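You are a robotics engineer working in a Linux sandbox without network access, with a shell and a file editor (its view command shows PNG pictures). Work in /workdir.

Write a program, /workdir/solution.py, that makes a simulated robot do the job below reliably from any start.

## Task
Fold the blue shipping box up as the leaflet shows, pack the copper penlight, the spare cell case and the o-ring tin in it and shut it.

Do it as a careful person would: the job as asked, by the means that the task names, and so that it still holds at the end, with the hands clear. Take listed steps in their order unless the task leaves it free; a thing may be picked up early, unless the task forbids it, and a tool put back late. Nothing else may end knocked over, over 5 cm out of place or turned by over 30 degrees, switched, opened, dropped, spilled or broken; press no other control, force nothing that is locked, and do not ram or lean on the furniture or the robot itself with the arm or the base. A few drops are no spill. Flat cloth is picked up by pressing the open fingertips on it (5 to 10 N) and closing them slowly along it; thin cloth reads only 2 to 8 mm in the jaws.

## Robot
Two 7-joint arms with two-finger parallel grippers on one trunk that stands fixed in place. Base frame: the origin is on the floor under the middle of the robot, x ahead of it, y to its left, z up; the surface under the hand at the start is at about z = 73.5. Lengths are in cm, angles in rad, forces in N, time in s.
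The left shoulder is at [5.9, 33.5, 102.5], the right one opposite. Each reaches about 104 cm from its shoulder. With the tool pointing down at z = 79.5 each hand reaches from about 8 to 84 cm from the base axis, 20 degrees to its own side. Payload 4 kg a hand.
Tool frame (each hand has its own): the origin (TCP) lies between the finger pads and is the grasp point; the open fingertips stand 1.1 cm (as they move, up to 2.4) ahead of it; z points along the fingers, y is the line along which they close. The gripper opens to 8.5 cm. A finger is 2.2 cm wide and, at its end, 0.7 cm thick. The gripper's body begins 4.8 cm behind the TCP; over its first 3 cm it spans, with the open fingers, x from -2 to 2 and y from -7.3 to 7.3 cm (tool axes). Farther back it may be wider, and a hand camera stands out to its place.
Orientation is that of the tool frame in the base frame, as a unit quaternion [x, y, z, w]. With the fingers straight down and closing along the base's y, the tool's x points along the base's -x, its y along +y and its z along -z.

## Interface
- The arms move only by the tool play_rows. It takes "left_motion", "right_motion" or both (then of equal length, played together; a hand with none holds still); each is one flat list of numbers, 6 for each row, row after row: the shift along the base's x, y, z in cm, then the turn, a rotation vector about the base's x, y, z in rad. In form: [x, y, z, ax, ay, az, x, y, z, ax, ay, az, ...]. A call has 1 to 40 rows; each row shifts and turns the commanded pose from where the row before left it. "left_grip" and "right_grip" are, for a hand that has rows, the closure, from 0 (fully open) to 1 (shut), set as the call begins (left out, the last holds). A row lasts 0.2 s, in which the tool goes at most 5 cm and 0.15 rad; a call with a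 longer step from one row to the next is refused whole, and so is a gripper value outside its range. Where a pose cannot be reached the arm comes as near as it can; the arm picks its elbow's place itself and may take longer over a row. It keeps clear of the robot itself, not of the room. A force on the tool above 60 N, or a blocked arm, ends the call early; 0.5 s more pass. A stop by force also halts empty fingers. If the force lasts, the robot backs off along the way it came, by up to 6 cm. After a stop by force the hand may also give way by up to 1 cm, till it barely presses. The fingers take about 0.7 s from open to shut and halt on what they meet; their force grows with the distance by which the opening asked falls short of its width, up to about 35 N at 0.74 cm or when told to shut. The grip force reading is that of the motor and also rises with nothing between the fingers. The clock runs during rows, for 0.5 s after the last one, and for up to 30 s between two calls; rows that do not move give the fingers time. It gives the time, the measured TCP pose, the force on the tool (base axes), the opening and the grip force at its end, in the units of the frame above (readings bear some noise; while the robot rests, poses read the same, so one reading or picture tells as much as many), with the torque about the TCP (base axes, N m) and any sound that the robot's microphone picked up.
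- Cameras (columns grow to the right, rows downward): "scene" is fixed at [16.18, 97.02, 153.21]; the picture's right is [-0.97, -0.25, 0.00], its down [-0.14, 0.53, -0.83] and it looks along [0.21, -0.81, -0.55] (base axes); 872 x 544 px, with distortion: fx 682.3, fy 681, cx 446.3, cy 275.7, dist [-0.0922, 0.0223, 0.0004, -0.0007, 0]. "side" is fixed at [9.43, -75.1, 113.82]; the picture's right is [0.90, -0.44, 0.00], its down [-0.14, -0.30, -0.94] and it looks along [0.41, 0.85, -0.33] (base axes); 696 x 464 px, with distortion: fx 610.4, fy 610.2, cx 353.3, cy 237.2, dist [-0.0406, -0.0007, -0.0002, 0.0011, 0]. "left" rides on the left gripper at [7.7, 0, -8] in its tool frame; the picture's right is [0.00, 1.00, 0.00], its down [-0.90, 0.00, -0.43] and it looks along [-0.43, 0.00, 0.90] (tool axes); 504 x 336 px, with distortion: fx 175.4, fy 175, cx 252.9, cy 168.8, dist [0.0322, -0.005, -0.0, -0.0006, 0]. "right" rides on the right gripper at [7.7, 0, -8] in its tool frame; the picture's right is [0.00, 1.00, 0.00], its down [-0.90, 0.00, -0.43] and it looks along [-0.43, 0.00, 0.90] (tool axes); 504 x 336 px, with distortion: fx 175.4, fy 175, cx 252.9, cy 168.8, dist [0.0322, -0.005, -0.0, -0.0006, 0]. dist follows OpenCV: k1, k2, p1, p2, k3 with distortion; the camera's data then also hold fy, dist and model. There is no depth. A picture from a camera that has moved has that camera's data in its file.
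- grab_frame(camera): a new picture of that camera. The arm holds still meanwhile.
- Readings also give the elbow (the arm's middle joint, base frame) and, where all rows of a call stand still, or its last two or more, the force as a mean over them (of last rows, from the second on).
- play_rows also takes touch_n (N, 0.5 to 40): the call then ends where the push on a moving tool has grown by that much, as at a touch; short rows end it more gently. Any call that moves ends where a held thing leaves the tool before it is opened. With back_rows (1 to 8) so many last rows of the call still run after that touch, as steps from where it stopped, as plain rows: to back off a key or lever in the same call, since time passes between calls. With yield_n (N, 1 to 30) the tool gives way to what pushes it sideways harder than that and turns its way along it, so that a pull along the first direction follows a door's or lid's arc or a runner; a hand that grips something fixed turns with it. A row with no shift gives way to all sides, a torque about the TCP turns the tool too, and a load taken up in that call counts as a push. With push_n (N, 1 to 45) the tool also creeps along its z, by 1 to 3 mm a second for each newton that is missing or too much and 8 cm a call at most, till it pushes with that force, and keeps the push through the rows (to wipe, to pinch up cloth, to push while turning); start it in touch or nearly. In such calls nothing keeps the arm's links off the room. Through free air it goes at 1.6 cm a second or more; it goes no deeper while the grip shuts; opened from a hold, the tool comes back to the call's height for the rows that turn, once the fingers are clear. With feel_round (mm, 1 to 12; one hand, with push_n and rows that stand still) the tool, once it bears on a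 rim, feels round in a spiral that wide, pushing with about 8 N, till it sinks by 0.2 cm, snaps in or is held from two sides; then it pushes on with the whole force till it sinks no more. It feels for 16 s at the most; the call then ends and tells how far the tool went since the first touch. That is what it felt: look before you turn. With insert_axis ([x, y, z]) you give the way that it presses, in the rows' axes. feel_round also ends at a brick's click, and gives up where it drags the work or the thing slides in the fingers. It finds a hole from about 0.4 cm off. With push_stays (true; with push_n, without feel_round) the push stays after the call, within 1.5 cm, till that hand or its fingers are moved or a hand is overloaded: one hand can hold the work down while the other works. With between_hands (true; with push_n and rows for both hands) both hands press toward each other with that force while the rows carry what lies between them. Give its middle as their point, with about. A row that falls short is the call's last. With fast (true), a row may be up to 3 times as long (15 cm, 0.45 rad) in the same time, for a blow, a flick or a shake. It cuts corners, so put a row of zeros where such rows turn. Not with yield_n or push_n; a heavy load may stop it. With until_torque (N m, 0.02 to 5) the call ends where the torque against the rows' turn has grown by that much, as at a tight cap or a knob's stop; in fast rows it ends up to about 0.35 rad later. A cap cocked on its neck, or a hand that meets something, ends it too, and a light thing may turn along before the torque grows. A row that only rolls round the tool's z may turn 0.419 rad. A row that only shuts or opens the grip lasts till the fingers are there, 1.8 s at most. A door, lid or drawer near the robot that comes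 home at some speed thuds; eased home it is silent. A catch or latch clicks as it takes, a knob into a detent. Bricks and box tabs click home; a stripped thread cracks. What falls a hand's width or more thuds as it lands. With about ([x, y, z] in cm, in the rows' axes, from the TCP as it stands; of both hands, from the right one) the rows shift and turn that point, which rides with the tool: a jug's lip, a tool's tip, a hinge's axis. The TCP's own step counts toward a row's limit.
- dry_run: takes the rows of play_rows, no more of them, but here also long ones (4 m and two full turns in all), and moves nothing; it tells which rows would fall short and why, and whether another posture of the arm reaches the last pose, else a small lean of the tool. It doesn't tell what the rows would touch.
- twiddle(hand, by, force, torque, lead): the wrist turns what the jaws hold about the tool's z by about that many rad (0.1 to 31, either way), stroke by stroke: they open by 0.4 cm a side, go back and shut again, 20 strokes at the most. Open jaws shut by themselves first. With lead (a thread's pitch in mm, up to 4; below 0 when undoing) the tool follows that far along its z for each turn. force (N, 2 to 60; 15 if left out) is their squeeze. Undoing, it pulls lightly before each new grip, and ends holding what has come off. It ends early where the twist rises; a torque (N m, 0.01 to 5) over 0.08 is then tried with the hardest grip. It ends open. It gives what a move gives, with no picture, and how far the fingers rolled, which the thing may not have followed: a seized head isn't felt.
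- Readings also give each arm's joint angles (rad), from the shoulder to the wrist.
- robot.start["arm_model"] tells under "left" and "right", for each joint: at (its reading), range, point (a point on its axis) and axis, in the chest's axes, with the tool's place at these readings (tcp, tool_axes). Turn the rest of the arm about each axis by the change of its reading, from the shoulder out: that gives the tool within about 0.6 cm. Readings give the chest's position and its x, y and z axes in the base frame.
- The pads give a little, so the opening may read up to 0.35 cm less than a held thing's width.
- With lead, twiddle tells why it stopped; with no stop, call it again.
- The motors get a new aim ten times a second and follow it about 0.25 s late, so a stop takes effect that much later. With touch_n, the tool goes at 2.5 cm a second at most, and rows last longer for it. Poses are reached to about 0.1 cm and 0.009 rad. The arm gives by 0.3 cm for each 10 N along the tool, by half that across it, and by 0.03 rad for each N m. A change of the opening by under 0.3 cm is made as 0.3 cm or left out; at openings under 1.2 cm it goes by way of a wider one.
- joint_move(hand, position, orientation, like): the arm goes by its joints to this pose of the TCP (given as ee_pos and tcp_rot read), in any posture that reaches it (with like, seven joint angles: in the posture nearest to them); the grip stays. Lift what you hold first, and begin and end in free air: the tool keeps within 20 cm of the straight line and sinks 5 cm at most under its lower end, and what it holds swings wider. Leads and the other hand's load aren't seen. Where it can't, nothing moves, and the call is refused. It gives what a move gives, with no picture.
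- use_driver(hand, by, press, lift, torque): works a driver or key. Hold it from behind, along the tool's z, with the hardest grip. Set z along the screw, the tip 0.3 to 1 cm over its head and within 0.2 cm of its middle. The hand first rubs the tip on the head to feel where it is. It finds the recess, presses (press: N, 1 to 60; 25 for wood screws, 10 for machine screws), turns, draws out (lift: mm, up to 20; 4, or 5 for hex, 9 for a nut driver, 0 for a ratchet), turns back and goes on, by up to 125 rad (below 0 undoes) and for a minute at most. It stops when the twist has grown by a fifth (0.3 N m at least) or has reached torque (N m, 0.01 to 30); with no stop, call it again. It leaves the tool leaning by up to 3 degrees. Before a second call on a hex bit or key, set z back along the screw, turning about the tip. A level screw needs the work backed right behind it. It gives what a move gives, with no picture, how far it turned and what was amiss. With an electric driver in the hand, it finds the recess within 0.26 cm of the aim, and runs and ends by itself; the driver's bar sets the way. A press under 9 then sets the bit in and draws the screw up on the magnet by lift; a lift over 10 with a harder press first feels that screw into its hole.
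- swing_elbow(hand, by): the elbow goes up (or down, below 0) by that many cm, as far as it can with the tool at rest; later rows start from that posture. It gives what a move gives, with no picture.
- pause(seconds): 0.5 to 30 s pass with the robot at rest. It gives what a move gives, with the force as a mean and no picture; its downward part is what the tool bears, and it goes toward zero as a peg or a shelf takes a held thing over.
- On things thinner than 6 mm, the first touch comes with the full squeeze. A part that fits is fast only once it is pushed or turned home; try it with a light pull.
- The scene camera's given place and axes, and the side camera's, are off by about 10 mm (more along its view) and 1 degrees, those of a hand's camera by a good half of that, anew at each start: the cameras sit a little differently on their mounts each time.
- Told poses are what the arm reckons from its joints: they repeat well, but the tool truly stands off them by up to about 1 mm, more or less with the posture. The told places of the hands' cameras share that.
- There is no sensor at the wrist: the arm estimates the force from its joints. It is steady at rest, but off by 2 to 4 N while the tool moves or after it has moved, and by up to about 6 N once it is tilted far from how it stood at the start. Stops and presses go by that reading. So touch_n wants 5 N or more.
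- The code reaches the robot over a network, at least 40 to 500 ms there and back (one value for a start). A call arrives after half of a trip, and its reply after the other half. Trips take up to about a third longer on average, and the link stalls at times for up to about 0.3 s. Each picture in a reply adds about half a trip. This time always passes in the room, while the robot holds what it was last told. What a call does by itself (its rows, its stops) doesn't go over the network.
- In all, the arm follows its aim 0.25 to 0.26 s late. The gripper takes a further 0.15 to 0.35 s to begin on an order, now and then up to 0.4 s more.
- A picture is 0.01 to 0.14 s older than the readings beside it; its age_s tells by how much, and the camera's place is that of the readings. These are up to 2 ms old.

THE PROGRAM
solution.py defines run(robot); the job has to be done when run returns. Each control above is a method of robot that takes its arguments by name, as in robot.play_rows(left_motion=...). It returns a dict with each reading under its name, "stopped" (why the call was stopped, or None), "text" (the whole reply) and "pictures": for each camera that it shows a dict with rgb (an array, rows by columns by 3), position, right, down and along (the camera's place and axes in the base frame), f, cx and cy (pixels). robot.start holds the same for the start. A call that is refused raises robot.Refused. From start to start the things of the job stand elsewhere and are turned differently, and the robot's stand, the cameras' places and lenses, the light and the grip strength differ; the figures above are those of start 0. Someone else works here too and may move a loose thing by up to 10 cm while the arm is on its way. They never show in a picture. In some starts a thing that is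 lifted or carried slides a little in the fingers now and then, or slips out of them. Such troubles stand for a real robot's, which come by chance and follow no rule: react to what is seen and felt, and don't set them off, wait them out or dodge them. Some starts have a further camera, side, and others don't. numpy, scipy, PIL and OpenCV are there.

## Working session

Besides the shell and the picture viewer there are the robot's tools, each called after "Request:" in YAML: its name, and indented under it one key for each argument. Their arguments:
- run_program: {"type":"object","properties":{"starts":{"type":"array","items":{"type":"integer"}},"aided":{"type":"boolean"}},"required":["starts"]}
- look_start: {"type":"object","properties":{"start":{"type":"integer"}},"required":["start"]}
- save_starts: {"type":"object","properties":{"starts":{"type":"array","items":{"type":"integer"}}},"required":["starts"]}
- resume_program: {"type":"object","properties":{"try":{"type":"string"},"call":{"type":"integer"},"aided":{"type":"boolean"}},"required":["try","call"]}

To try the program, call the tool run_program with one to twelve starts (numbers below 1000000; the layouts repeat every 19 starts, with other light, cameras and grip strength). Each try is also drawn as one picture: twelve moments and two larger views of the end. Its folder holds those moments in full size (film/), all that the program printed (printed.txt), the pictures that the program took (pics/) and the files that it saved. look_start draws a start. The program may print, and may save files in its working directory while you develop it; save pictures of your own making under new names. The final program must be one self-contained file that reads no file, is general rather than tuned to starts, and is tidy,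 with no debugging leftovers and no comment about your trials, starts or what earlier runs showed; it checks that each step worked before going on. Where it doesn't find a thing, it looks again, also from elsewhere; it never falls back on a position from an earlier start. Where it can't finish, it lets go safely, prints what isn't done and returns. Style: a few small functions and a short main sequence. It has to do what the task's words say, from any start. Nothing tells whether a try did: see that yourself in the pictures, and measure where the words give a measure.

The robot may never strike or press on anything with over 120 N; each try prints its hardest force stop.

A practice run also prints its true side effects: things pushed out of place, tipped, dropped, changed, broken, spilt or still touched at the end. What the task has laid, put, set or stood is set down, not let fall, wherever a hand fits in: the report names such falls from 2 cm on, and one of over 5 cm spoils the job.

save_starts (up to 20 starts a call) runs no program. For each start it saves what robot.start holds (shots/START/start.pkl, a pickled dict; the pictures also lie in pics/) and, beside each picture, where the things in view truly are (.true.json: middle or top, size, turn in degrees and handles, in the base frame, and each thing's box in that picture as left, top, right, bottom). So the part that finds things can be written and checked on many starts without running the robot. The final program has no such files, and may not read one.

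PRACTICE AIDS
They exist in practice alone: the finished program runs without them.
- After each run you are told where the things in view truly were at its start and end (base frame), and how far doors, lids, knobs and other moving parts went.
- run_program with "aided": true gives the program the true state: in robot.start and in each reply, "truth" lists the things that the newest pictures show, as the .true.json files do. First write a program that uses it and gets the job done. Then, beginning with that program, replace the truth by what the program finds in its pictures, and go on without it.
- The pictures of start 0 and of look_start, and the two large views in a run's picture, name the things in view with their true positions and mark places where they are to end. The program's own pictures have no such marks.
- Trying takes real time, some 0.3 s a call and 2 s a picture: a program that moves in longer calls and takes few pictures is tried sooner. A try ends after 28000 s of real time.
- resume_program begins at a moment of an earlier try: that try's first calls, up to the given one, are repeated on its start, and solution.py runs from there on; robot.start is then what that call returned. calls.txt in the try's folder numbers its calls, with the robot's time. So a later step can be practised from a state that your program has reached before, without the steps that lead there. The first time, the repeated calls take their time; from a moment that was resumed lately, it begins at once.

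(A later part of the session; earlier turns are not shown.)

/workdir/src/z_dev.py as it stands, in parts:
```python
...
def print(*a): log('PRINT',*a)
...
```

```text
truly, at the end (base frame, cm): blue shipping box middle [43.8, -13.3, 73.6], turned -2.0 degrees; copper penlight middle [42.1, -9.5, 74.8], turned -97.0 degrees; blue shipping box inside top [43.8, -13.2, 73.8], turned -2.0 degrees; spare cell case middle [40.6, -14.6, 74.7], turned -92.0 degrees; o-ring tin middle [48.9, -13.9, 74.7], turned 27.0 degrees; blue shipping box wall top middle [43.7, -19.2, 78.4], turned to 91.9 degrees (shut 90.0, open 0.0); blue shipping box lid middle [43.9, -12.6, 78.2], turned to 94.6 degrees (shut 90.0, open 0.0); blue shipping box lid flap middle [43.7, -18.4, 76.1], turned to 85.1 degrees (shut 90.0, open 0.0); blue shipping box inner wall middle [43.7, -18.8, 76.1], turned to 87.3 degrees (shut 90.0, open 0.0); blue shipping box front wall middle [43.7, -19.5, 76.1], turned to 89.4 degrees (shut 90.0, open 0.0); blue shipping box right front ear middle [49.9, -19.4, 76.1], turned to 89.6 degrees (shut 90.0, open 0.0); blue shipping box left front ear middle [37.4, -19.0, 76.1], turned to 89.6 degrees (shut 90.0, open 0.0); blue shipping box right lid wing middle [52.4, -13.1, 76.5], turned to 94.3 degrees (shut 90.0, open 0.0); blue shipping box left lid wing middle [35.2, -12.6, 76.5], turned to 93.2 degrees (shut 90.0, open 0.0); blue shipping box right side middle [53.0, -13.6, 76.1], turned to 89.7 degrees (shut 90.0, open 0.0); blue shipping box left side middle [34.7, -13.1, 76.1], turned to 89.7 degrees (shut 90.0, open 0.0)
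truly, parts that move: blue shipping box right side turns from 90 (shut) to 0 (open) degrees: 0 at the start, 0 to 142.7 on the way, 89.7 at the end; blue shipping box right back ear turns from 90 (shut) to 0 (open) degrees: 0 at the start, -18.4 to 159.3 on the way, 89.3 at the end; blue shipping box right front ear turns from 90 (shut) to 0 (open) degrees: -0 at the start, -18.5 to 157.4 on the way, 89.6 at the end; blue shipping box left back ear turns from 90 (shut) to 0 (open) degrees: 0 at the start, -18.2 to 158.8 on the way, 87.4 at the end; blue shipping box left lid wing turns from 90 (shut) to 0 (open) degrees: 0 at the start, 0 to 164 on the way, 93.2 at the end; blue shipping box left side turns from 90 (shut) to 0 (open) degrees: 0 at the start, 0 to 142.6 on the way, 89.7 at the end; blue shipping box right lid wing turns from 90 (shut) to 0 (open) degrees: 0 at the start, 0 to 166.8 on the way, 94.3 at the end; blue shipping box left front ear turns from 90 (shut) to 0 (open) degrees: -0 at the start, -18.2 to 158.8 on the way, 89.6 at the end
shut the lid: stopped in row 8 (left hand): the force on the tool passed its limit at 62 N (the readings are from after the stop); the commanded pose is now the measured one

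start 246: the program ran to its end; ended at 886 s after 320 calls; force stops 0; side effects: none; picture: runs/087_start246/film.png
truly, at the start (base frame, cm): blue shipping box middle [39.3, 0.1, 73.6], turned -63.0 degrees; copper penlight middle [61.5, 28.0, 74.5], turned -140.0 degrees; blue shipping box inside top [39.5, 0.2, 73.8], turned -63.0 degrees; spare cell case middle [44.8, -17.4, 74.4], turned -114.0 degrees; o-ring tin middle [63.5, -16.2, 74.4], turned 56.0 degrees; lamp thumb nut middle [46.5, -45.0, 82.3], turned -90.0 degrees; ribbed parts rest middle [45.0, -31.5, 74.1], turned -90.0 degrees; burnt board middle [55.5, -31.5, 74.9], turned -90.0 degrees; front frame middle [46.5, -50.0, 81.1], turned -90.0 degrees; cover pane middle [46.5, -50.0, 80.4], turned -90.0 degrees; blue shipping box right front ear middle [36.7, -14.1, 73.6], turned to -0.0 degrees (shut 90.0, open 0.0); blue shipping box right side middle [44.6, -10.2, 73.6], turned to 0.0 degrees (shut 90.0, open 0.0); reflector block middle [46.5, -50.0, 79.2], turned -90.0 degrees; spacer plate middle [46.5, -50.0, 78.0], turned -90.0 degrees; blue shipping box left back ear middle [41.8, 14.3, 73.6], turned to 0.0 degrees (shut 90.0, open 0.0); new board middle [46.5, -50.0, 77.5], turned -90.0 degrees
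truly, at the end (base frame, cm): blue shipping box middle [43.8, -7.2, 73.6], turned 0.0 degrees; copper penlight middle [42.3, -3.5, 74.8], turned -97.0 degrees; blue shipping box inside top [43.8, -7.1, 73.8], turned 0.0 degrees; spare cell case middle [40.4, -8.4, 74.7], turned -90.0 degrees; o-ring tin middle [48.8, -7.5, 74.7], turned -4.0 degrees; blue shipping box wall top middle [43.8, -13.1, 78.5], turned to 88.1 degrees (shut 90.0, open 0.0); blue shipping box lid middle [43.8, -6.5, 78.1], turned to 95.7 degrees (shut 90.0, open 0.0); blue shipping box inner wall middle [43.8, -12.7, 76.1], turned to 91.0 degrees (shut 90.0, open 0.0); blue shipping box front wall middle [43.8, -13.4, 76.1], turned to 89.4 degrees (shut 90.0, open 0.0); blue shipping box lid flap middle [43.8, -12.2, 75.8], turned to 83.9 degrees (shut 90.0, open 0.0); blue shipping box left front ear middle [37.6, -13.1, 76.1], turned to 89.6 degrees (shut 90.0, open 0.0); blue shipping box right front ear middle [50.1, -13.1, 76.1], turned to 89.6 degrees (shut 90.0, open 0.0); blue shipping box left lid wing middle [35.3, -6.7, 76.4], turned to 94.2 degrees (shut 90.0, open 0.0); blue shipping box right lid wing middle [52.4, -6.7, 76.4], turned to 94.0 degrees (shut 90.0, open 0.0); blue shipping box left side middle [34.7, -7.2, 76.1], turned to 89.8 degrees (shut 90.0, open 0.0); blue shipping box right side middle [53.0, -7.2, 76.1], turned to 89.9 degrees (shut 90.0, open 0.0)
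truly, parts that move: blue shipping box right front ear turns from 90 (shut) to 0 (open) degrees: -0 at the start, -20.3 to 158.2 on the way, 89.6 at the end; blue shipping box right side turns from 90 (shut) to 0 (open) degrees: 0 at the start, 0 to 143.3 on the way, 89.9 at the end; blue shipping box left back ear turns from 90 (shut) to 0 (open) degrees: 0 at the start, -17.2 to 158.6 on the way, 89.7 at the end; blue shipping box left side turns from 90 (shut) to 0 (open) degrees: 0 at the start, 0 to 142.2 on the way, 89.8 at the end; blue shipping box left lid wing turns from 90 (shut) to 0 (open) degrees: 0 at the start, 0 to 166.7 on the way, 94.2 at the end; blue shipping box back wall turns from 90 (shut) to 0 (open) degrees: -0 at the start, -0.4 to 90.5 on the way, 87.6 at the end; blue shipping box lid turns from 90 (shut) to 0 (open) degrees: -0 at the start, -0.1 to 95.7 on the way, 95.7 at the end; blue shipping box left front ear turns from 90 (shut) to 0 (open) degrees: -0 at the start, -17.3 to 157.7 on the way, 89.6 at the end
```

View /workdir/runs/086_start235/film.png

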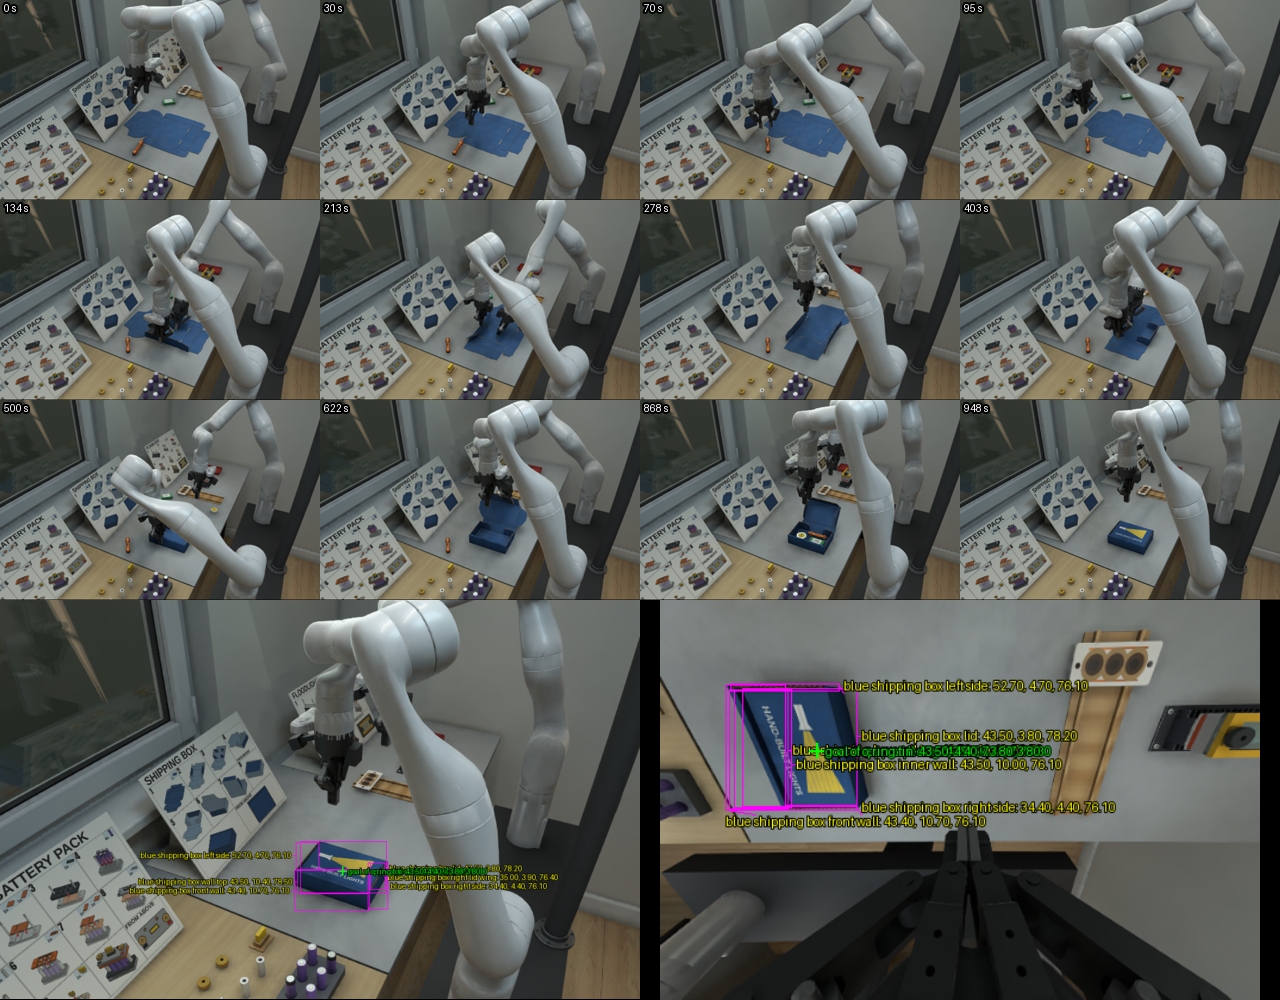

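```bash
cd /workdir && for d in runs/086_* runs/087_*; do echo "== $d"; cat $d/printed.txt; done
```

```text
== runs/086_start228
== runs/086_start229
== runs/086_start230
== runs/086_start232
== runs/086_start234
== runs/086_start235
== runs/087_start233
== runs/087_start236
== runs/087_start237
== runs/087_start239
== runs/087_start240
fold a side up: the spare cell case slipped out
== runs/087_start241
== runs/087_start242
== runs/087_start243
== runs/087_start245
shut the lid: stopped in row 8 (left hand): the force on the tool passed its limit at 62 N (the readings are from after the stop); the commanded pose is now the measured one
== runs/087_start246
```

```bash
cd /workdir && tail -62 runs/087_start245/calls.txt | cut -c1-260; ls runs/087_start245/pics | grep png | tail -24; cat mont.py
```

```text
323 892.8 s play_rows
324 894.6 s play_rows
325 895.0 s grab_frame
326 896.8 s play_rows
327 899.5 s play_rows
328 901.1 s play_rows
329 903.5 s play_rows
330 904.5 s play_rows
331 907.4 s play_rows
332 907.8 s grab_frame
333 911.2 s play_rows
334 912.7 s play_rows
335 914.5 s play_rows
336 916.1 s play_rows
337 916.5 s grab_frame
338 918.8 s play_rows
339 920.3 s play_rows
340 920.6 s grab_frame
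341 921.2 s grab_frame
342 927.8 s joint_move
343 933.7 s joint_move
344 936.9 s play_rows
345 937.3 s grab_frame
346 939.0 s play_rows
347 940.7 s play_rows
348 942.0 s play_rows
349 947.6 s play_rows
350 951.4 s play_rows
351 952.7 s play_rows
352 953.8 s play_rows
353 955.2 s play_rows
354 957.1 s play_rows
355 959.5 s play_rows
356 963.1 s play_rows
357 968.1 s joint_move
358 973.9 s joint_move
359 975.3 s play_rows
360 975.6 s grab_frame
361 976.2 s grab_frame
362 985.1 s joint_move
363 990.8 s joint_move
364 992.8 s play_rows
365 993.2 s grab_frame
366 994.9 s play_rows
367 996.6 s play_rows
368 997.8 s play_rows
369 1002.8 s play_rows
370 1006.7 s play_rows
371 1007.9 s play_rows
372 1009.0 s play_rows
373 1010.4 s play_rows
374 1012.3 s play_rows
375 1021.2 s play_rows
376 1030.0 s play_rows
377 1036.3 s play_rows
378 1040.8 s play_rows
379 1044.4 s play_rows
380 1049.5 s joint_move
381 1055.3 s joint_move
382 1056.7 s play_rows
383 1057.1 s grab_frame
384 1057.6 s grab_frame
313_left.png
322_left.png
323_right.png
328_left.png
339_left.png
344_left.png
347_left.png
348_right.png
353_right.png
361_right.png
366_right.png
370_left.png
371_right.png
375_right.png
383_right.png
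388_right.png
391_left.png
392_right.png
396_left.png
412_left.png
413_right.png
417_left.png
437_left.png
438_right.png
import sys
from PIL import Image
# usage: mont.py out cols scale rot files...
out,cols,sc,rot=sys.argv[1],int(sys.argv[2]),float(sys.argv[3]),int(sys.argv[4])
ims=[Image.open(f).convert('RGB') for f in sys.argv[5:]]
ims=[m.rotate(rot,expand=True).resize((int(m.width*sc),int(m.height*sc)),Image.LANCZOS) for m in ims]
w=max(m.width for m in ims);h=max(m.height for m in ims)
W=Image.new('RGB',(w*cols,h*((len(ims)+cols-1)//cols)))
for i,m in enumerate(ims): W.paste(m,(i%cols*w,i//cols*h))
W.save(out)
```

View /workdir/runs/087_start245/film.png

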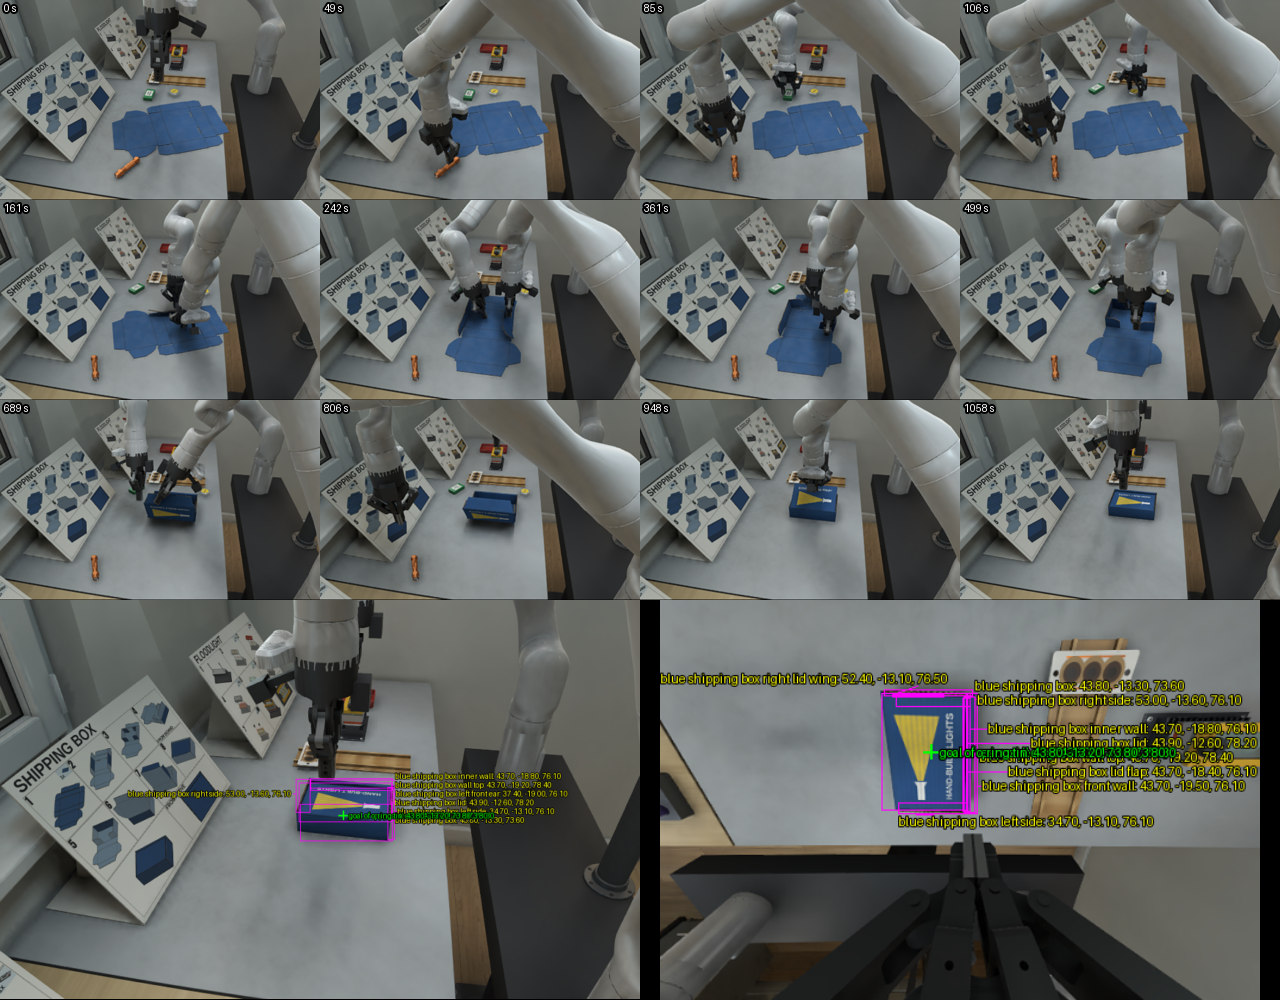

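```bash
cd /workdir; cat src/z_dev.py; cat res.py; cat mk.sh lg.sh; python3 mont.py /tmp/m245.png 2 1.3 0 runs/087_start245/pics/{391_left,392_right,412_left,413_right}.png
```

```text
# ================= DEV LAYER
import pickle, traceback, sys
np.set_printoptions(precision=2,suppress=True,linewidth=200)
def log(*a):
    with open('log.txt','a') as f: f.write(' '.join(map(str,a))+'\n')
def fmt(v,n=2): return ','.join(f'{x:.{n}f}' for x in v)
class Spy:
    def __init__(s,robot): s.r=robot; s.start=robot.start; s.Refused=robot.Refused; s.n=0; s.T={}; s.shown={}; s.hard={}; s.rig=None; s.shots=[]; s.upd(robot.start)
    def upd(s,o):
        s.fresh={t['name'].replace('blue shipping box','').strip() or 'box':t for t in o.get('truth',[])}; s.T.update(s.fresh)
    def names(s):
        m=getattr(s.rig,'mirror',1); N={'front wall':'front','wall top':'top','inner wall':'inner','back wall':'back','lid':'lid','lid flap':'flap'}
        for w,k in (('left',m),('right',-m)): N.update({f'{w} side':('side',k),f'{w} front ear':('ear',k,-1),f'{w} back ear':('ear',k,1),f'{w} lid wing':('wing',k)})
        return N
    def state(s):
        out=[]; b=s.fresh.get('box'); g=s.rig
        if b and hasattr(g,'pose'):
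            d=g.to_work(np.array(b['centre'])); dy=g.mirror*wrap(b['yaw']+90-g.pose[2])
            now=np.r_[d[:2],dy/5,b['tilt']/5]
            if np.abs(now-s.shown.get('box',9)).max()>.14: out.append(f"box {fmt(d[:2],1)} {dy:.0f}"+(f" tilt{b['tilt']}" if b['tilt'] else '')); s.shown['box']=now
        for k,v in s.names().items():
            if k in s.fresh and abs(s.fresh[k]['now']-s.shown.get(k,0))>1.9: out.append(f"{short(v)}={s.fresh[k]['now']:.0f}"); s.shown[k]=s.fresh[k]['now']
        return '| '+' '.join(out)
    def __getattr__(s,name):
        def call(**kw):
            o=getattr(s.r,name)(**kw); s.n+=1; s.upd(o); g=s.rig
            st=[f for f in traceback.extract_stack() if f.name not in('call','play','move','approach','look','<listcomp>','<lambda>','pause','place_arm','hover')][-1]
            t=f'[{s.n}] {o.get("time",0):.0f}s {st.name}'
            if name=='grab_frame':
                t+=' look '+kw['camera'][0]
                if hasattr(g,'pose'):
                    s.shots.append(dict(n=s.n,cam=kw['camera'],truth=dict(s.T),fresh=list(s.fresh),pose=g.pose,mirror=g.mirror,angles=dict(g.angles),mounts={a.name:a.mount.copy() for a in g.arms},widths=[a.width for a in g.arms],stack=[f.name for f in traceback.extract_stack()][-7:]))
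                    pickle.dump(s.shots,open('shots.pkl','wb'))
            else:
                old=g.reply; g.reply=o
                for a in g.arms:
                    if a.name+'_motion' in kw or kw.get('hand')==a.name:
                        p,R=a.measured(); pw,Rw=a.to_base(a.at); loc=Rw.inv().apply(g.to_base(a.at[:3])-pw); loc[2]=tip(a.read('width'))
                        t+=f" {'b' if a is g.back else 'f'}:{fmt(g.to_work(p+R.apply(loc)))} F {fmt(a.force(),0)} w{a.read('width'):.1f} e{a.elbow_out():.0f}"
                        j=a.read('joint angles')
                        if ALLJ[0] or (np.abs(j)>[2.85,2,2.85,2.35,2.85,1.9,2.85]).any() or j[3]<.4: t+=' J '+fmt(j)
                    elif np.abs(a.force()).max()>6: t+=f' (oth {fmt(a.force(),0)})'
                g.reply=old
            for key in o:
                if not key.startswith(('left_','right_','chest','left joints','right joints','stopped in','stops so')) and (not key.startswith('hardest') or o[key]!=s.hard.get(key) and not s.hard.update({key:o[key]})) and key not in('text','time','truth','pictures') and o[key]: t+=f' !! {key}: {o[key]}'
            log(t,s.state())
            return o
        return call
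_init=Rig.__init__
def _new(self,robot): robot.rig=self; _init(self,robot)
Rig.__init__=_new
def short(v):
    if isinstance(v,str): return {'front':'FW','top':'TOP','inner':'IW','back':'BW','lid':'LID','flap':'FLAP'}[v]
    return ('n' if v[1]>0 else 'f')+{'side':'S','wing':'W','ear':'E'}[v[0]]+('' if len(v)<3 else 'b' if v[2]>0 else 'f')
def dev(main):
    def wrapped(robot):
        try: main(Spy(robot))
        except SystemError as e: log("END",e)
        except Exception: log(traceback.format_exc()[-900:])
    return wrapped
_fit=fit_outline
def fit_outline(*a):
    v,q=_fit(*a); log('   fit',fmt(v[:3]),fmt(v[3:],2 if len(a[0])>2 else 0),f'met {q:.2f}'); return v,q
_find=find_thing
def find_thing(views,thing,**a):
    p=_find(views,thing,**a); t=SPY[0].T.get(thing.name,{})
    if sys._getframe(1).f_code.co_name!='observe' or p is not None and np.hypot(*(p-SPY[0].rig.places[thing])[:2])>1: log('   find',thing.name,None if p is None else fmt(p),'true',t.get('centre'),t.get('yaw',0)+90,t.get('tilt'))
    return p
_locate=locate
def locate(rig,views,folds):
    ok=_locate(rig,views,folds); names=list(rig.angles); s=rig.robot; N={v:k for k,v in s.names().items()}; b=s.T.get('box')
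    if b: log('   err',fmt(rig.to_work(np.array(b['centre']))[:2]),f"{wrap(b['yaw']+90-rig.pose[2]):.1f}",*[f"{short(n)} {rig.angles[n]:.0f}/{s.T.get(N[n],{}).get('now',-1):.0f}" for n in names if n in folds or abs(rig.angles[n]-s.T.get(N[n],{}).get('now',rig.angles[n]))>8])
    else: log('   angles',fmt(rig.pose),*[f"{short(n)} {rig.angles[n]:.0f}" for n in names[-2:]])
    return ok
SPY=[]; ALLJ=[0]
def print(*a): log('PRINT',*a)
def dev(main):
    def wrapped(robot):
        SPY[:]=[Spy(robot)]
        try: main(SPY[0])
        except SystemError as e: log("END",e)
        except Exception: log(traceback.format_exc()[-900:])
    return wrapped
import zlib,base64
OMIT=[]; STEP=[0]; RESUME=None; STOP=99; TRIES=[9]
_attempt=attempt; _survey=survey; _inspect=inspect
def survey(rig):
    if RESUME is None: return _survey(rig)
    S=pickle.loads(zlib.decompress(base64.b64decode(RESUME)))
    rig.angles,rig.free,rig.heard=S['angles'],S['free'],S['heard']; rig.places=dict(zip(THINGS,S['places']))
    for a,m,w in zip(rig.arms,S['mounts'],S['widths']): a.mount[:]=m; a.width=w
    rig.angles={k:(v if v<110 else 75) for k,v in rig.angles.items()}
    rig.set_frame(S['pose'],S['mirror']); rig.skip=S['step']; rig.robot.n=S['n']
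def attempt(rig,what,step,*a,**k):
    STEP[0]={'pack the copper penlight':13,'pack the spare cell case':14,'pack the o-ring tin':15,'shut the lid':16}.get(what,STEP[0]+1)
    if STEP[0]<getattr(rig,'skip',0) or STEP[0] in OMIT: return
    rig.skip=0
    if STEP[0]>STOP: raise SystemError('stop')
    log(f'== step {STEP[0]} call {rig.robot.n}',what)
    S=dict(step=STEP[0],n=rig.robot.n,angles=rig.angles,free=rig.free,heard=rig.heard,places=[rig.places[t] for t in THINGS],mounts=[a.mount for a in rig.arms],widths=[a.width for a in rig.arms],pose=rig.pose,mirror=rig.mirror)
    open(f'state{STEP[0]}.txt','w').write(base64.b64encode(zlib.compress(pickle.dumps(S))).decode())
    n=[0]
    def counted():
        n[0]+=1
        if n[0]>TRIES[0]: raise SystemError('no more tries')
        step()
    return _attempt(rig,what,counted,*a,**k)
# res.py rundir step [stop] [tries]: build solution.py resuming at that step
import sys,pickle,zlib,base64,os
t=open(f'/workdir/runs/{sys.argv[1]}/state{sys.argv[2]}.txt').read(); S=pickle.loads(zlib.decompress(base64.b64decode(t)))
extra=open('/workdir/extra.py').read() if len(sys.argv)>5 else ''
open('/workdir/m.py','w').write(f'RESUME="{t}"\nSTOP={sys.argv[3] if len(sys.argv)>3 else 99}\nTRIES[0]={sys.argv[4] if len(sys.argv)>4 else 9}\n'+extra)
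os.system('/workdir/mk.sh /workdir/m.py'); print('resume',sys.argv[1],'call',S['n'])
#!/bin/bash
# mk.sh [main-file]: dev build
cat /workdir/src/[a-z]_*.py ${1:-/dev/null} > /workdir/solution.py; echo 'run=dev(run)' >> /workdir/solution.py; python3 -c "import sys; sys.path.insert(0,'/workdir'); import solution"
#!/bin/bash
d=${1:+/workdir/runs/$1}; grep -v ' look [lr] | $\|stand_back.*| $\|begin.*| $' ${d:-$(/workdir/last.sh)}/log.txt | sed 's/ w0.0//g; s/^   fit .* met/   met/' | cut -c1-${2:-260}
```

View /tmp/m245.png

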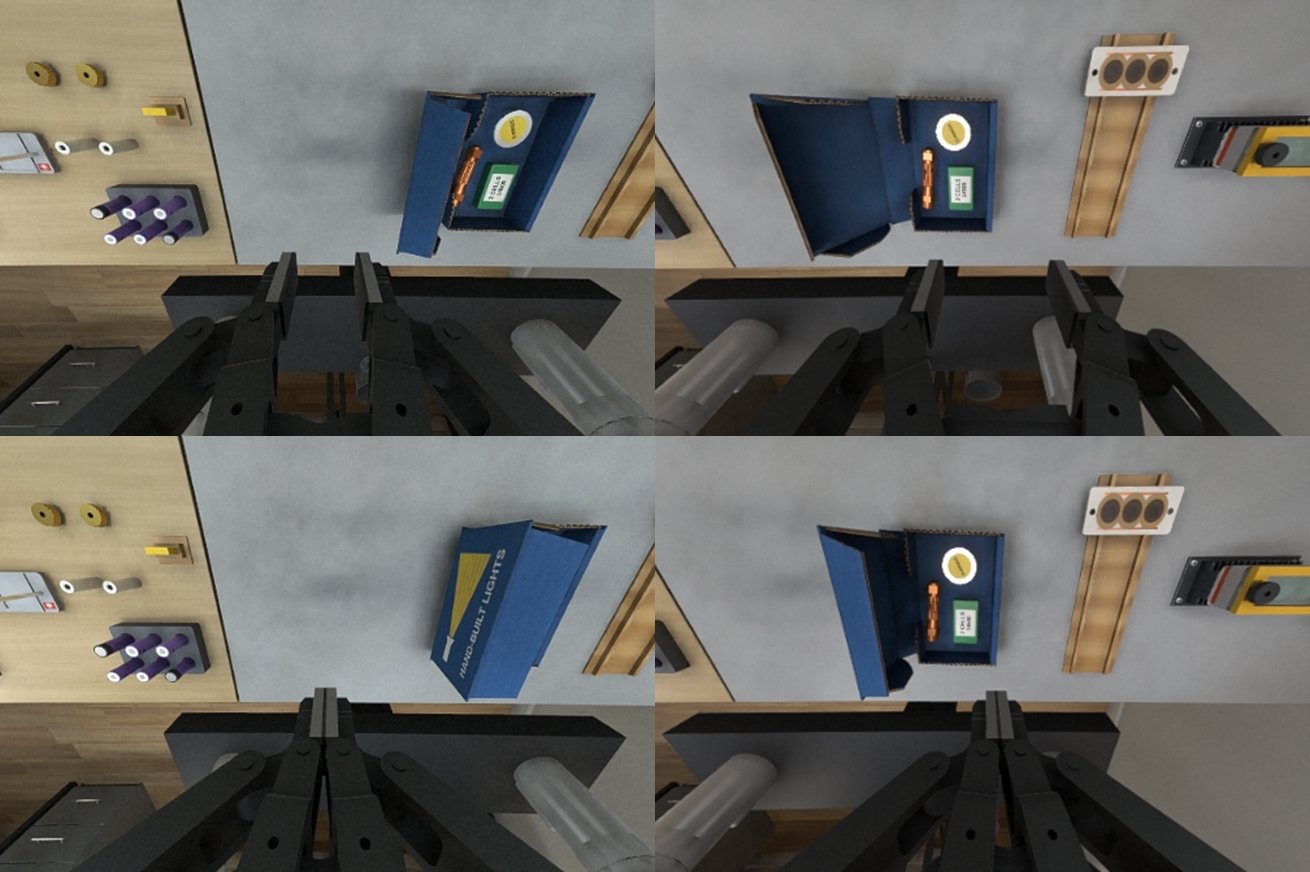

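```bash
cd /workdir && cat > solution.py <<'EOF'
import numpy as np, json
from scipy.spatial.transform import Rotation
def run(robot):
    def show(o):
        T={t['name'].replace('blue shipping box','').strip() or 'box':t for t in o.get('truth',[])}
        for k,t in T.items():
            if k in ('box','lid','lid flap','back wall','inner wall','wall top','front wall','left lid wing','right lid wing','left side','right side'):
                print(k,t.get('centre'),t.get('yaw'),t.get('now'))
    o=robot.start
    for h in ('left','right'):
        R=Rotation.from_quat(o[h+'_tcp_rot']); p=np.array(o[h+'_ee_pos'])
        print(h,(p+R.apply([-1.1,0,2.42])).round(2),o[h+'_wrist_force'])
    show(o)
    for c in ('scene','right','left'):
        o=robot.grab_frame(camera=c)
    print('--'); show(o)
EOF
```

```text
(no output)
```

Request:
resume_program:
  try: "087_start245"
  call: 353
  aided: true

```text
start 245: the program ran to its end; ended at 957 s after 3 calls; force stops 0; side effects: box lid is still touched; box flap is still touched; picture: runs/088_start245/film.png
truly, at the start (base frame, cm): blue shipping box middle [39.6, -3.8, 73.6], turned -68.0 degrees; copper penlight middle [54.3, 19.6, 74.5], turned 146.0 degrees; blue shipping box inside top [39.7, -3.8, 73.8], turned -68.0 degrees; spare cell case middle [55.6, -20.8, 74.4], turned -2.0 degrees; o-ring tin middle [44.6, -24.3, 74.4], turned 58.0 degrees; burnt board middle [55.5, -36.5, 74.9], turned -90.0 degrees; blue shipping box right side middle [43.9, -14.6, 73.6], turned to 0.0 degrees (shut 90.0, open 0.0); ribbed parts rest middle [45.0, -36.5, 74.1], turned -90.0 degrees; blue shipping box right back ear middle [51.8, -11.4, 73.6], turned to 0.0 degrees (shut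 90.0, open 0.0); lamp thumb nut middle [46.5, -50.0, 82.3], turned -90.0 degrees; blue shipping box right front ear middle [35.7, -17.8, 73.6], turned to -0.0 degrees (shut 90.0, open 0.0); blue shipping box left back ear middle [43.2, 10.0, 73.6], turned to 0.0 degrees (shut 90.0, open 0.0); blue shipping box left lid wing middle [51.4, 12.1, 73.6], turned to 0.0 degrees (shut 90.0, open 0.0); blue shipping box left side middle [35.3, 6.9, 73.6], turned to 0.0 degrees (shut 90.0, open 0.0); blue shipping box right lid wing middle [59.1, -7.3, 73.6], turned to 0.0 degrees (shut 90.0, open 0.0); front frame middle [46.5, -55.0, 81.1], turned -90.0 degrees
truly, at the end (base frame, cm): blue shipping box middle [43.4, -12.5, 73.6], turned -1.0 degrees; copper penlight middle [41.7, -8.7, 74.8], turned -97.0 degrees; blue shipping box inside top [43.4, -12.3, 73.8], turned -1.0 degrees; spare cell case middle [40.2, -13.7, 74.7], turned -92.0 degrees; o-ring tin middle [48.5, -13.1, 74.7], turned 27.0 degrees; blue shipping box lid flap middle [43.3, -17.4, 80.4], turned to 97.5 degrees (shut 90.0, open 0.0); blue shipping box wall top middle [43.3, -18.3, 78.5], turned to 88.5 degrees (shut 90.0, open 0.0); blue shipping box lid middle [43.4, -11.7, 80.4], turned to 69.4 degrees (shut 90.0, open 0.0); blue shipping box front wall middle [43.3, -18.7, 76.1], turned to 89.4 degrees (shut 90.0, open 0.0); blue shipping box inner wall middle [43.3, -18.0, 76.1], turned to 91.2 degrees (shut 90.0, open 0.0); blue shipping box left front ear middle [37.0, -18.2, 76.1], turned to 89.6 degrees (shut 90.0, open 0.0); blue shipping box right front ear middle [49.5, -18.5, 76.1], turned to 89.6 degrees (shut 90.0, open 0.0); blue shipping box left lid wing middle [34.8, -12.4,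 78.8], turned to 93.2 degrees (shut 90.0, open 0.0); blue shipping box right lid wing middle [52.0, -12.8, 78.8], turned to 94.5 degrees (shut 90.0, open 0.0); blue shipping box back wall middle [43.6, -6.4, 76.1], turned to 90.6 degrees (shut 90.0, open 0.0); blue shipping box left side middle [34.2, -12.3, 76.1], turned to 89.2 degrees (shut 90.0, open 0.0)
truly, parts that move: blue shipping box right side turns from 90 (shut) to 0 (open) degrees: 0 at the start, 0 to 142.7 on the way, 89.3 at the end; blue shipping box right back ear turns from 90 (shut) to 0 (open) degrees: 0 at the start, -18.4 to 159.3 on the way, 87 at the end; blue shipping box right front ear turns from 90 (shut) to 0 (open) degrees: -0 at the start, -18.5 to 157.4 on the way, 89.6 at the end; blue shipping box left back ear turns from 90 (shut) to 0 (open) degrees: 0 at the start, -18.2 to 158.8 on the way, 89.5 at the end; blue shipping box left lid wing turns from 90 (shut) to 0 (open) degrees: 0 at the start, 0 to 164 on the way, 93.2 at the end; blue shipping box left side turns from 90 (shut) to 0 (open) degrees: 0 at the start, 0 to 142.6 on the way, 89.2 at the end; blue shipping box right lid wing turns from 90 (shut) to 0 (open) degrees: 0 at the start, 0 to 166.8 on the way, 94.5 at the end; blue shipping box left front ear turns from 90 (shut) to 0 (open) degrees: -0 at the start, -18.2 to 158.8 on the way, 89.6 at the end
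left [ 43.26 -15.55  81.84] [-4.7, 13.5, 20.9]
right [ 43.16 -17.64  79.67] [0.1, -7.1, -1.2]
box [43.4, -12.5, 73.6] -1.0 None
lid flap [43.3, -17.4, 80.4] None 97.5
wall top [43.3, -18.3, 78.5] None 88.5
lid [43.4, -11.7, 80.4] None 69.4
front wall [43.3, -18.7, 76.1] None 89.4
inner wall [43.3, -18.0, 76.1] None 91.2
left lid wing [34.8, -12.3, 78.8] None 93.2
right lid wing [52.0, -12.8, 78.8] None 94.5
back wall [43.6, -6.3, 76.1] None 90.6
left side [34.2, -12.3, 76.1] None 89.2
--
box [43.4, -12.5, 73.6] -1.0 None
lid flap [43.3, -17.4, 80.4] None 97.5
wall top [43.3, -18.3, 78.5] None 88.5
lid [43.4, -11.7, 80.4] None 69.4
front wall [43.3, -18.7, 76.1] None 89.4
inner wall [43.3, -18.0, 76.1] None 91.2
left lid wing [34.8, -12.4, 78.8] None 93.2
right lid wing [52.0, -12.8, 78.8] None 94.5
back wall [43.6, -6.4, 76.1] None 90.6
left side [34.2, -12.3, 76.1] None 89.2
```

```bash
cd /workdir && cp solution.py probe.py && cp keep/v086.py solution.py; for r in 085_start238 085_start231 085_start244; do echo $r; sed -n '/step 16/,$p' runs/$r/log.txt | grep -v look | sed 's/ w0.0//g' | cut -c1-200; done
```

```text
085_start238
== step 16 call 315 shut the lid
[316] 804s begin b:25.00,-0.08,26.44 F -1,0,-1 w5.8 e9 | 
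[317] 810s begin f:-5.01,0.16,25.95 F 0,-0,-2 w3.2 e9 | 
[318] 813s begin f:-5.64,0.00,12.05 F 1,1,-1 e21 b:20.95,0.04,12.07 F 1,-3,0 e26 | 
[320] 814s begin f:-5.64,-0.03,6.32 F 1,0,-2 e22 b:20.97,0.04,10.99 F 1,-1,0 e26 | 
[321] 816s begin f:-5.44,0.00,5.26 F -1,2,17 e23 | 
[322] 817s shut (oth -1,2,17) b:18.66,0.06,7.54 F 2,-2,1 e27 | 
[323] 822s shut (oth -4,2,16) b:-2.09,-0.03,9.63 F 6,-0,6 e14 | box 0.2,0.0 -1 BW=90 LID=61 FLAP=66 fEb=90
[324] 826s shut f:-4.62,-0.07,6.11 F -3,1,-2 e25 | FLAP=103
[325] 827s shut b:-2.62,-0.19,8.51 F 4,-1,4 e14 | box -0.0,-0.2 -1 LID=68 FLAP=112
[326] 828s shut f:-4.84,-0.05,6.18 F 1,2,-2 e25 | FLAP=105
[327] 829s shut b:-3.11,-0.04,7.38 F 4,-0,6 e14 | LID=77
[328] 831s shut f:-9.04,-0.03,6.24 F 1,0,-2 e26 | LID=79 FLAP=98
[329] 839s shut b:-3.68,-0.14,5.38 F 5,1,16 e15 | LID=93 FLAP=87
[330] 848s shut b:-3.71,-0.16,5.38 F 5,0,16 e15 | 
[331] 854s shut b:-3.72,-0.18,5.38 F 4,-0,16 e15 | 
[332] 858s shut b:-3.64,-0.02,6.56 F 1,-1,-2 e14 | BW=88
[333] 862s stand_back f:-5.18,0.08,20.09 F 1,0,-2 e10 b:24.90,-0.16,20.13 F -1,0,0 e7 | 
[334] 867s inspect f:-5.15,0.13,19.97 F -0,1,-2 e11 | 
[335] 872s inspect b:24.83,-0.22,20.11 F 1,1,-1 e12 | 
[336] 873s inspect f:-5.15,0.10,26.06 F -0,2,-1 e10 b:24.84,-0.15,26.04 F 0,0,-0 e11 | 
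   fit 51.59,4.92,269.80 97,91,81,84,90,91,85,93,71,95,94 met 0.94
   err 0.12,0.29 0.2 BW 85/88 LID 93/94 FLAP 71/86
085_start231
== step 16 call 328 shut the lid
[329] 804s begin b:24.96,-0.14,26.14 F -0,0,0 w3.2 e9 | 
[330] 810s begin f:-5.06,0.17,26.01 F -1,0,1 w5.8 e4 | 
[331] 812s begin b:20.97,0.03,11.97 F -1,0,2 e25 f:-5.60,0.01,11.96 F 1,1,2 e15 | 
[333] 814s begin b:20.93,0.03,10.93 F -1,0,2 e25 f:-5.63,0.02,6.38 F 1,0,3 e18 | 
[334] 815s begin f:-5.51,-0.03,5.17 F -1,-2,25 e19 | 
[335] 816s shut b:18.54,-0.02,7.63 F 1,2,2 e25 (oth -1,-2,25) | 
[336] 822s shut b:-2.14,-0.01,9.52 F 6,2,4 e13 (oth -3,-1,25) | BW=90 LID=62 FLAP=68 nEb=90
[337] 826s shut f:-4.52,-0.09,6.17 F -3,1,2 e21 | FLAP=106
[338] 826s shut b:-2.68,-0.03,8.46 F 2,-0,4 e12 | box -0.2,-0.1 -1 LID=69 FLAP=116
[339] 827s shut f:-4.86,0.02,6.13 F -1,2,2 e21 | FLAP=106
[340] 828s shut b:-3.06,-0.01,7.42 F 2,2,6 e12 | BW=88 LID=79
[341] 830s shut f:-9.05,0.04,6.20 F 1,1,2 e21 | LID=81 FLAP=96
[342] 839s shut b:-3.64,-0.03,5.36 F 4,3,16 e13 | BW=91 LID=93 FLAP=87
[343] 847s shut b:-3.69,-0.05,5.36 F 4,2,15 e13 | 
[344] 853s shut b:-3.71,-0.04,5.35 F 3,2,15 e13 | 
[345] 858s shut b:-3.58,0.00,6.57 F -2,1,1 e12 | BW=88 LID=95 FLAP=84
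[346] 861s stand_back b:24.93,-0.15,20.13 F -1,0,1 e8 f:-5.19,0.14,20.04 F -1,-0,0 e5 | 
[347] 866s inspect b:24.86,-0.18,20.06 F -0,2,1 e10 | 
[348] 872s inspect f:-5.21,0.14,20.05 F -0,-1,1 e4 | 
[349] 873s inspect b:24.82,-0.13,26.00 F -1,-0,0 e9 f:-5.15,0.10,26.01 F -0,-1,-0 e3 | 
   fit 41.27,-21.76,90.09 98,91,83,83,85,91,85,93,71,97,94 met 0.94
   err 0.16,0.27 -0.1 BW 85/88 LID 93/95 FLAP 71/84
085_start244
== step 16 call 327 shut the lid
[328] 789s begin b:24.96,0.10,26.48 F -0,-1,-2 w5.8 e9 | 
[329] 794s begin f:-4.98,0.02,25.93 F -1,-0,3 w4.9 e4 | 
[330] 797s begin b:21.00,0.02,12.00 F -3,0,-1 e25 f:-5.61,0.07,12.06 F -3,-1,5 e16 | 
[332] 799s begin b:21.02,0.07,11.02 F -3,-1,-3 e25 f:-5.62,0.03,6.40 F -5,0,4 e18 | 
[333] 800s begin f:-5.53,-0.01,5.15 F -8,0,25 e19 | 
[334] 801s shut b:18.74,-0.04,7.31 F -1,-1,-4 e25 (oth -7,0,25) | 
[335] 806s shut b:-2.18,-0.07,9.48 F 0,0,3 e12 (oth -9,0,26) | BW=90 LID=62 fEb=90
[336] 810s shut f:-4.52,-0.09,6.17 F -6,-0,5 e22 | FLAP=104
[337] 811s shut b:-2.70,-0.16,8.45 F 1,0,1 e12 | box 0.0,-0.1 0 LID=69 FLAP=112
[338] 812s shut f:-4.80,-0.01,6.19 F -4,2,3 e22 | LID=71 FLAP=101
[339] 813s shut b:-3.14,-0.11,7.37 F 0,-0,4 e12 | LID=78
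[340] 814s shut f:-9.05,0.00,6.24 F -2,1,2 e22 | LID=80 FLAP=97
[341] 823s shut b:-3.71,-0.19,5.31 F 1,1,11 e12 | LID=93 FLAP=87
[342] 832s shut b:-3.74,-0.20,5.31 F 1,0,11 e12 | 
[343] 838s shut b:-3.76,-0.21,5.31 F 0,0,10 e12 | 
[344] 842s shut b:-3.64,-0.07,6.48 F -3,-1,-2 e12 | BW=88
[345] 845s stand_back b:24.82,0.00,20.08 F -1,-0,-1 e7 f:-5.15,-0.07,20.04 F -4,-2,2 e6 | 
[346] 850s inspect b:24.88,0.02,19.97 F -2,-2,-1 e10 | 
[347] 856s inspect f:-5.14,-0.13,20.02 F -1,-1,4 e4 | 
[348] 857s inspect b:24.86,0.07,26.03 F -1,-2,-2 e9 f:-5.13,-0.01,26.06 F -3,2,0 e3 | 
   fit 42.23,-22.15,89.67 97,91,84,84,91,92,85,92,72,96,91 met 0.96
   err 0.14,0.33 0.3 BW 85/88 LID 92/94 FLAP 72/86
```

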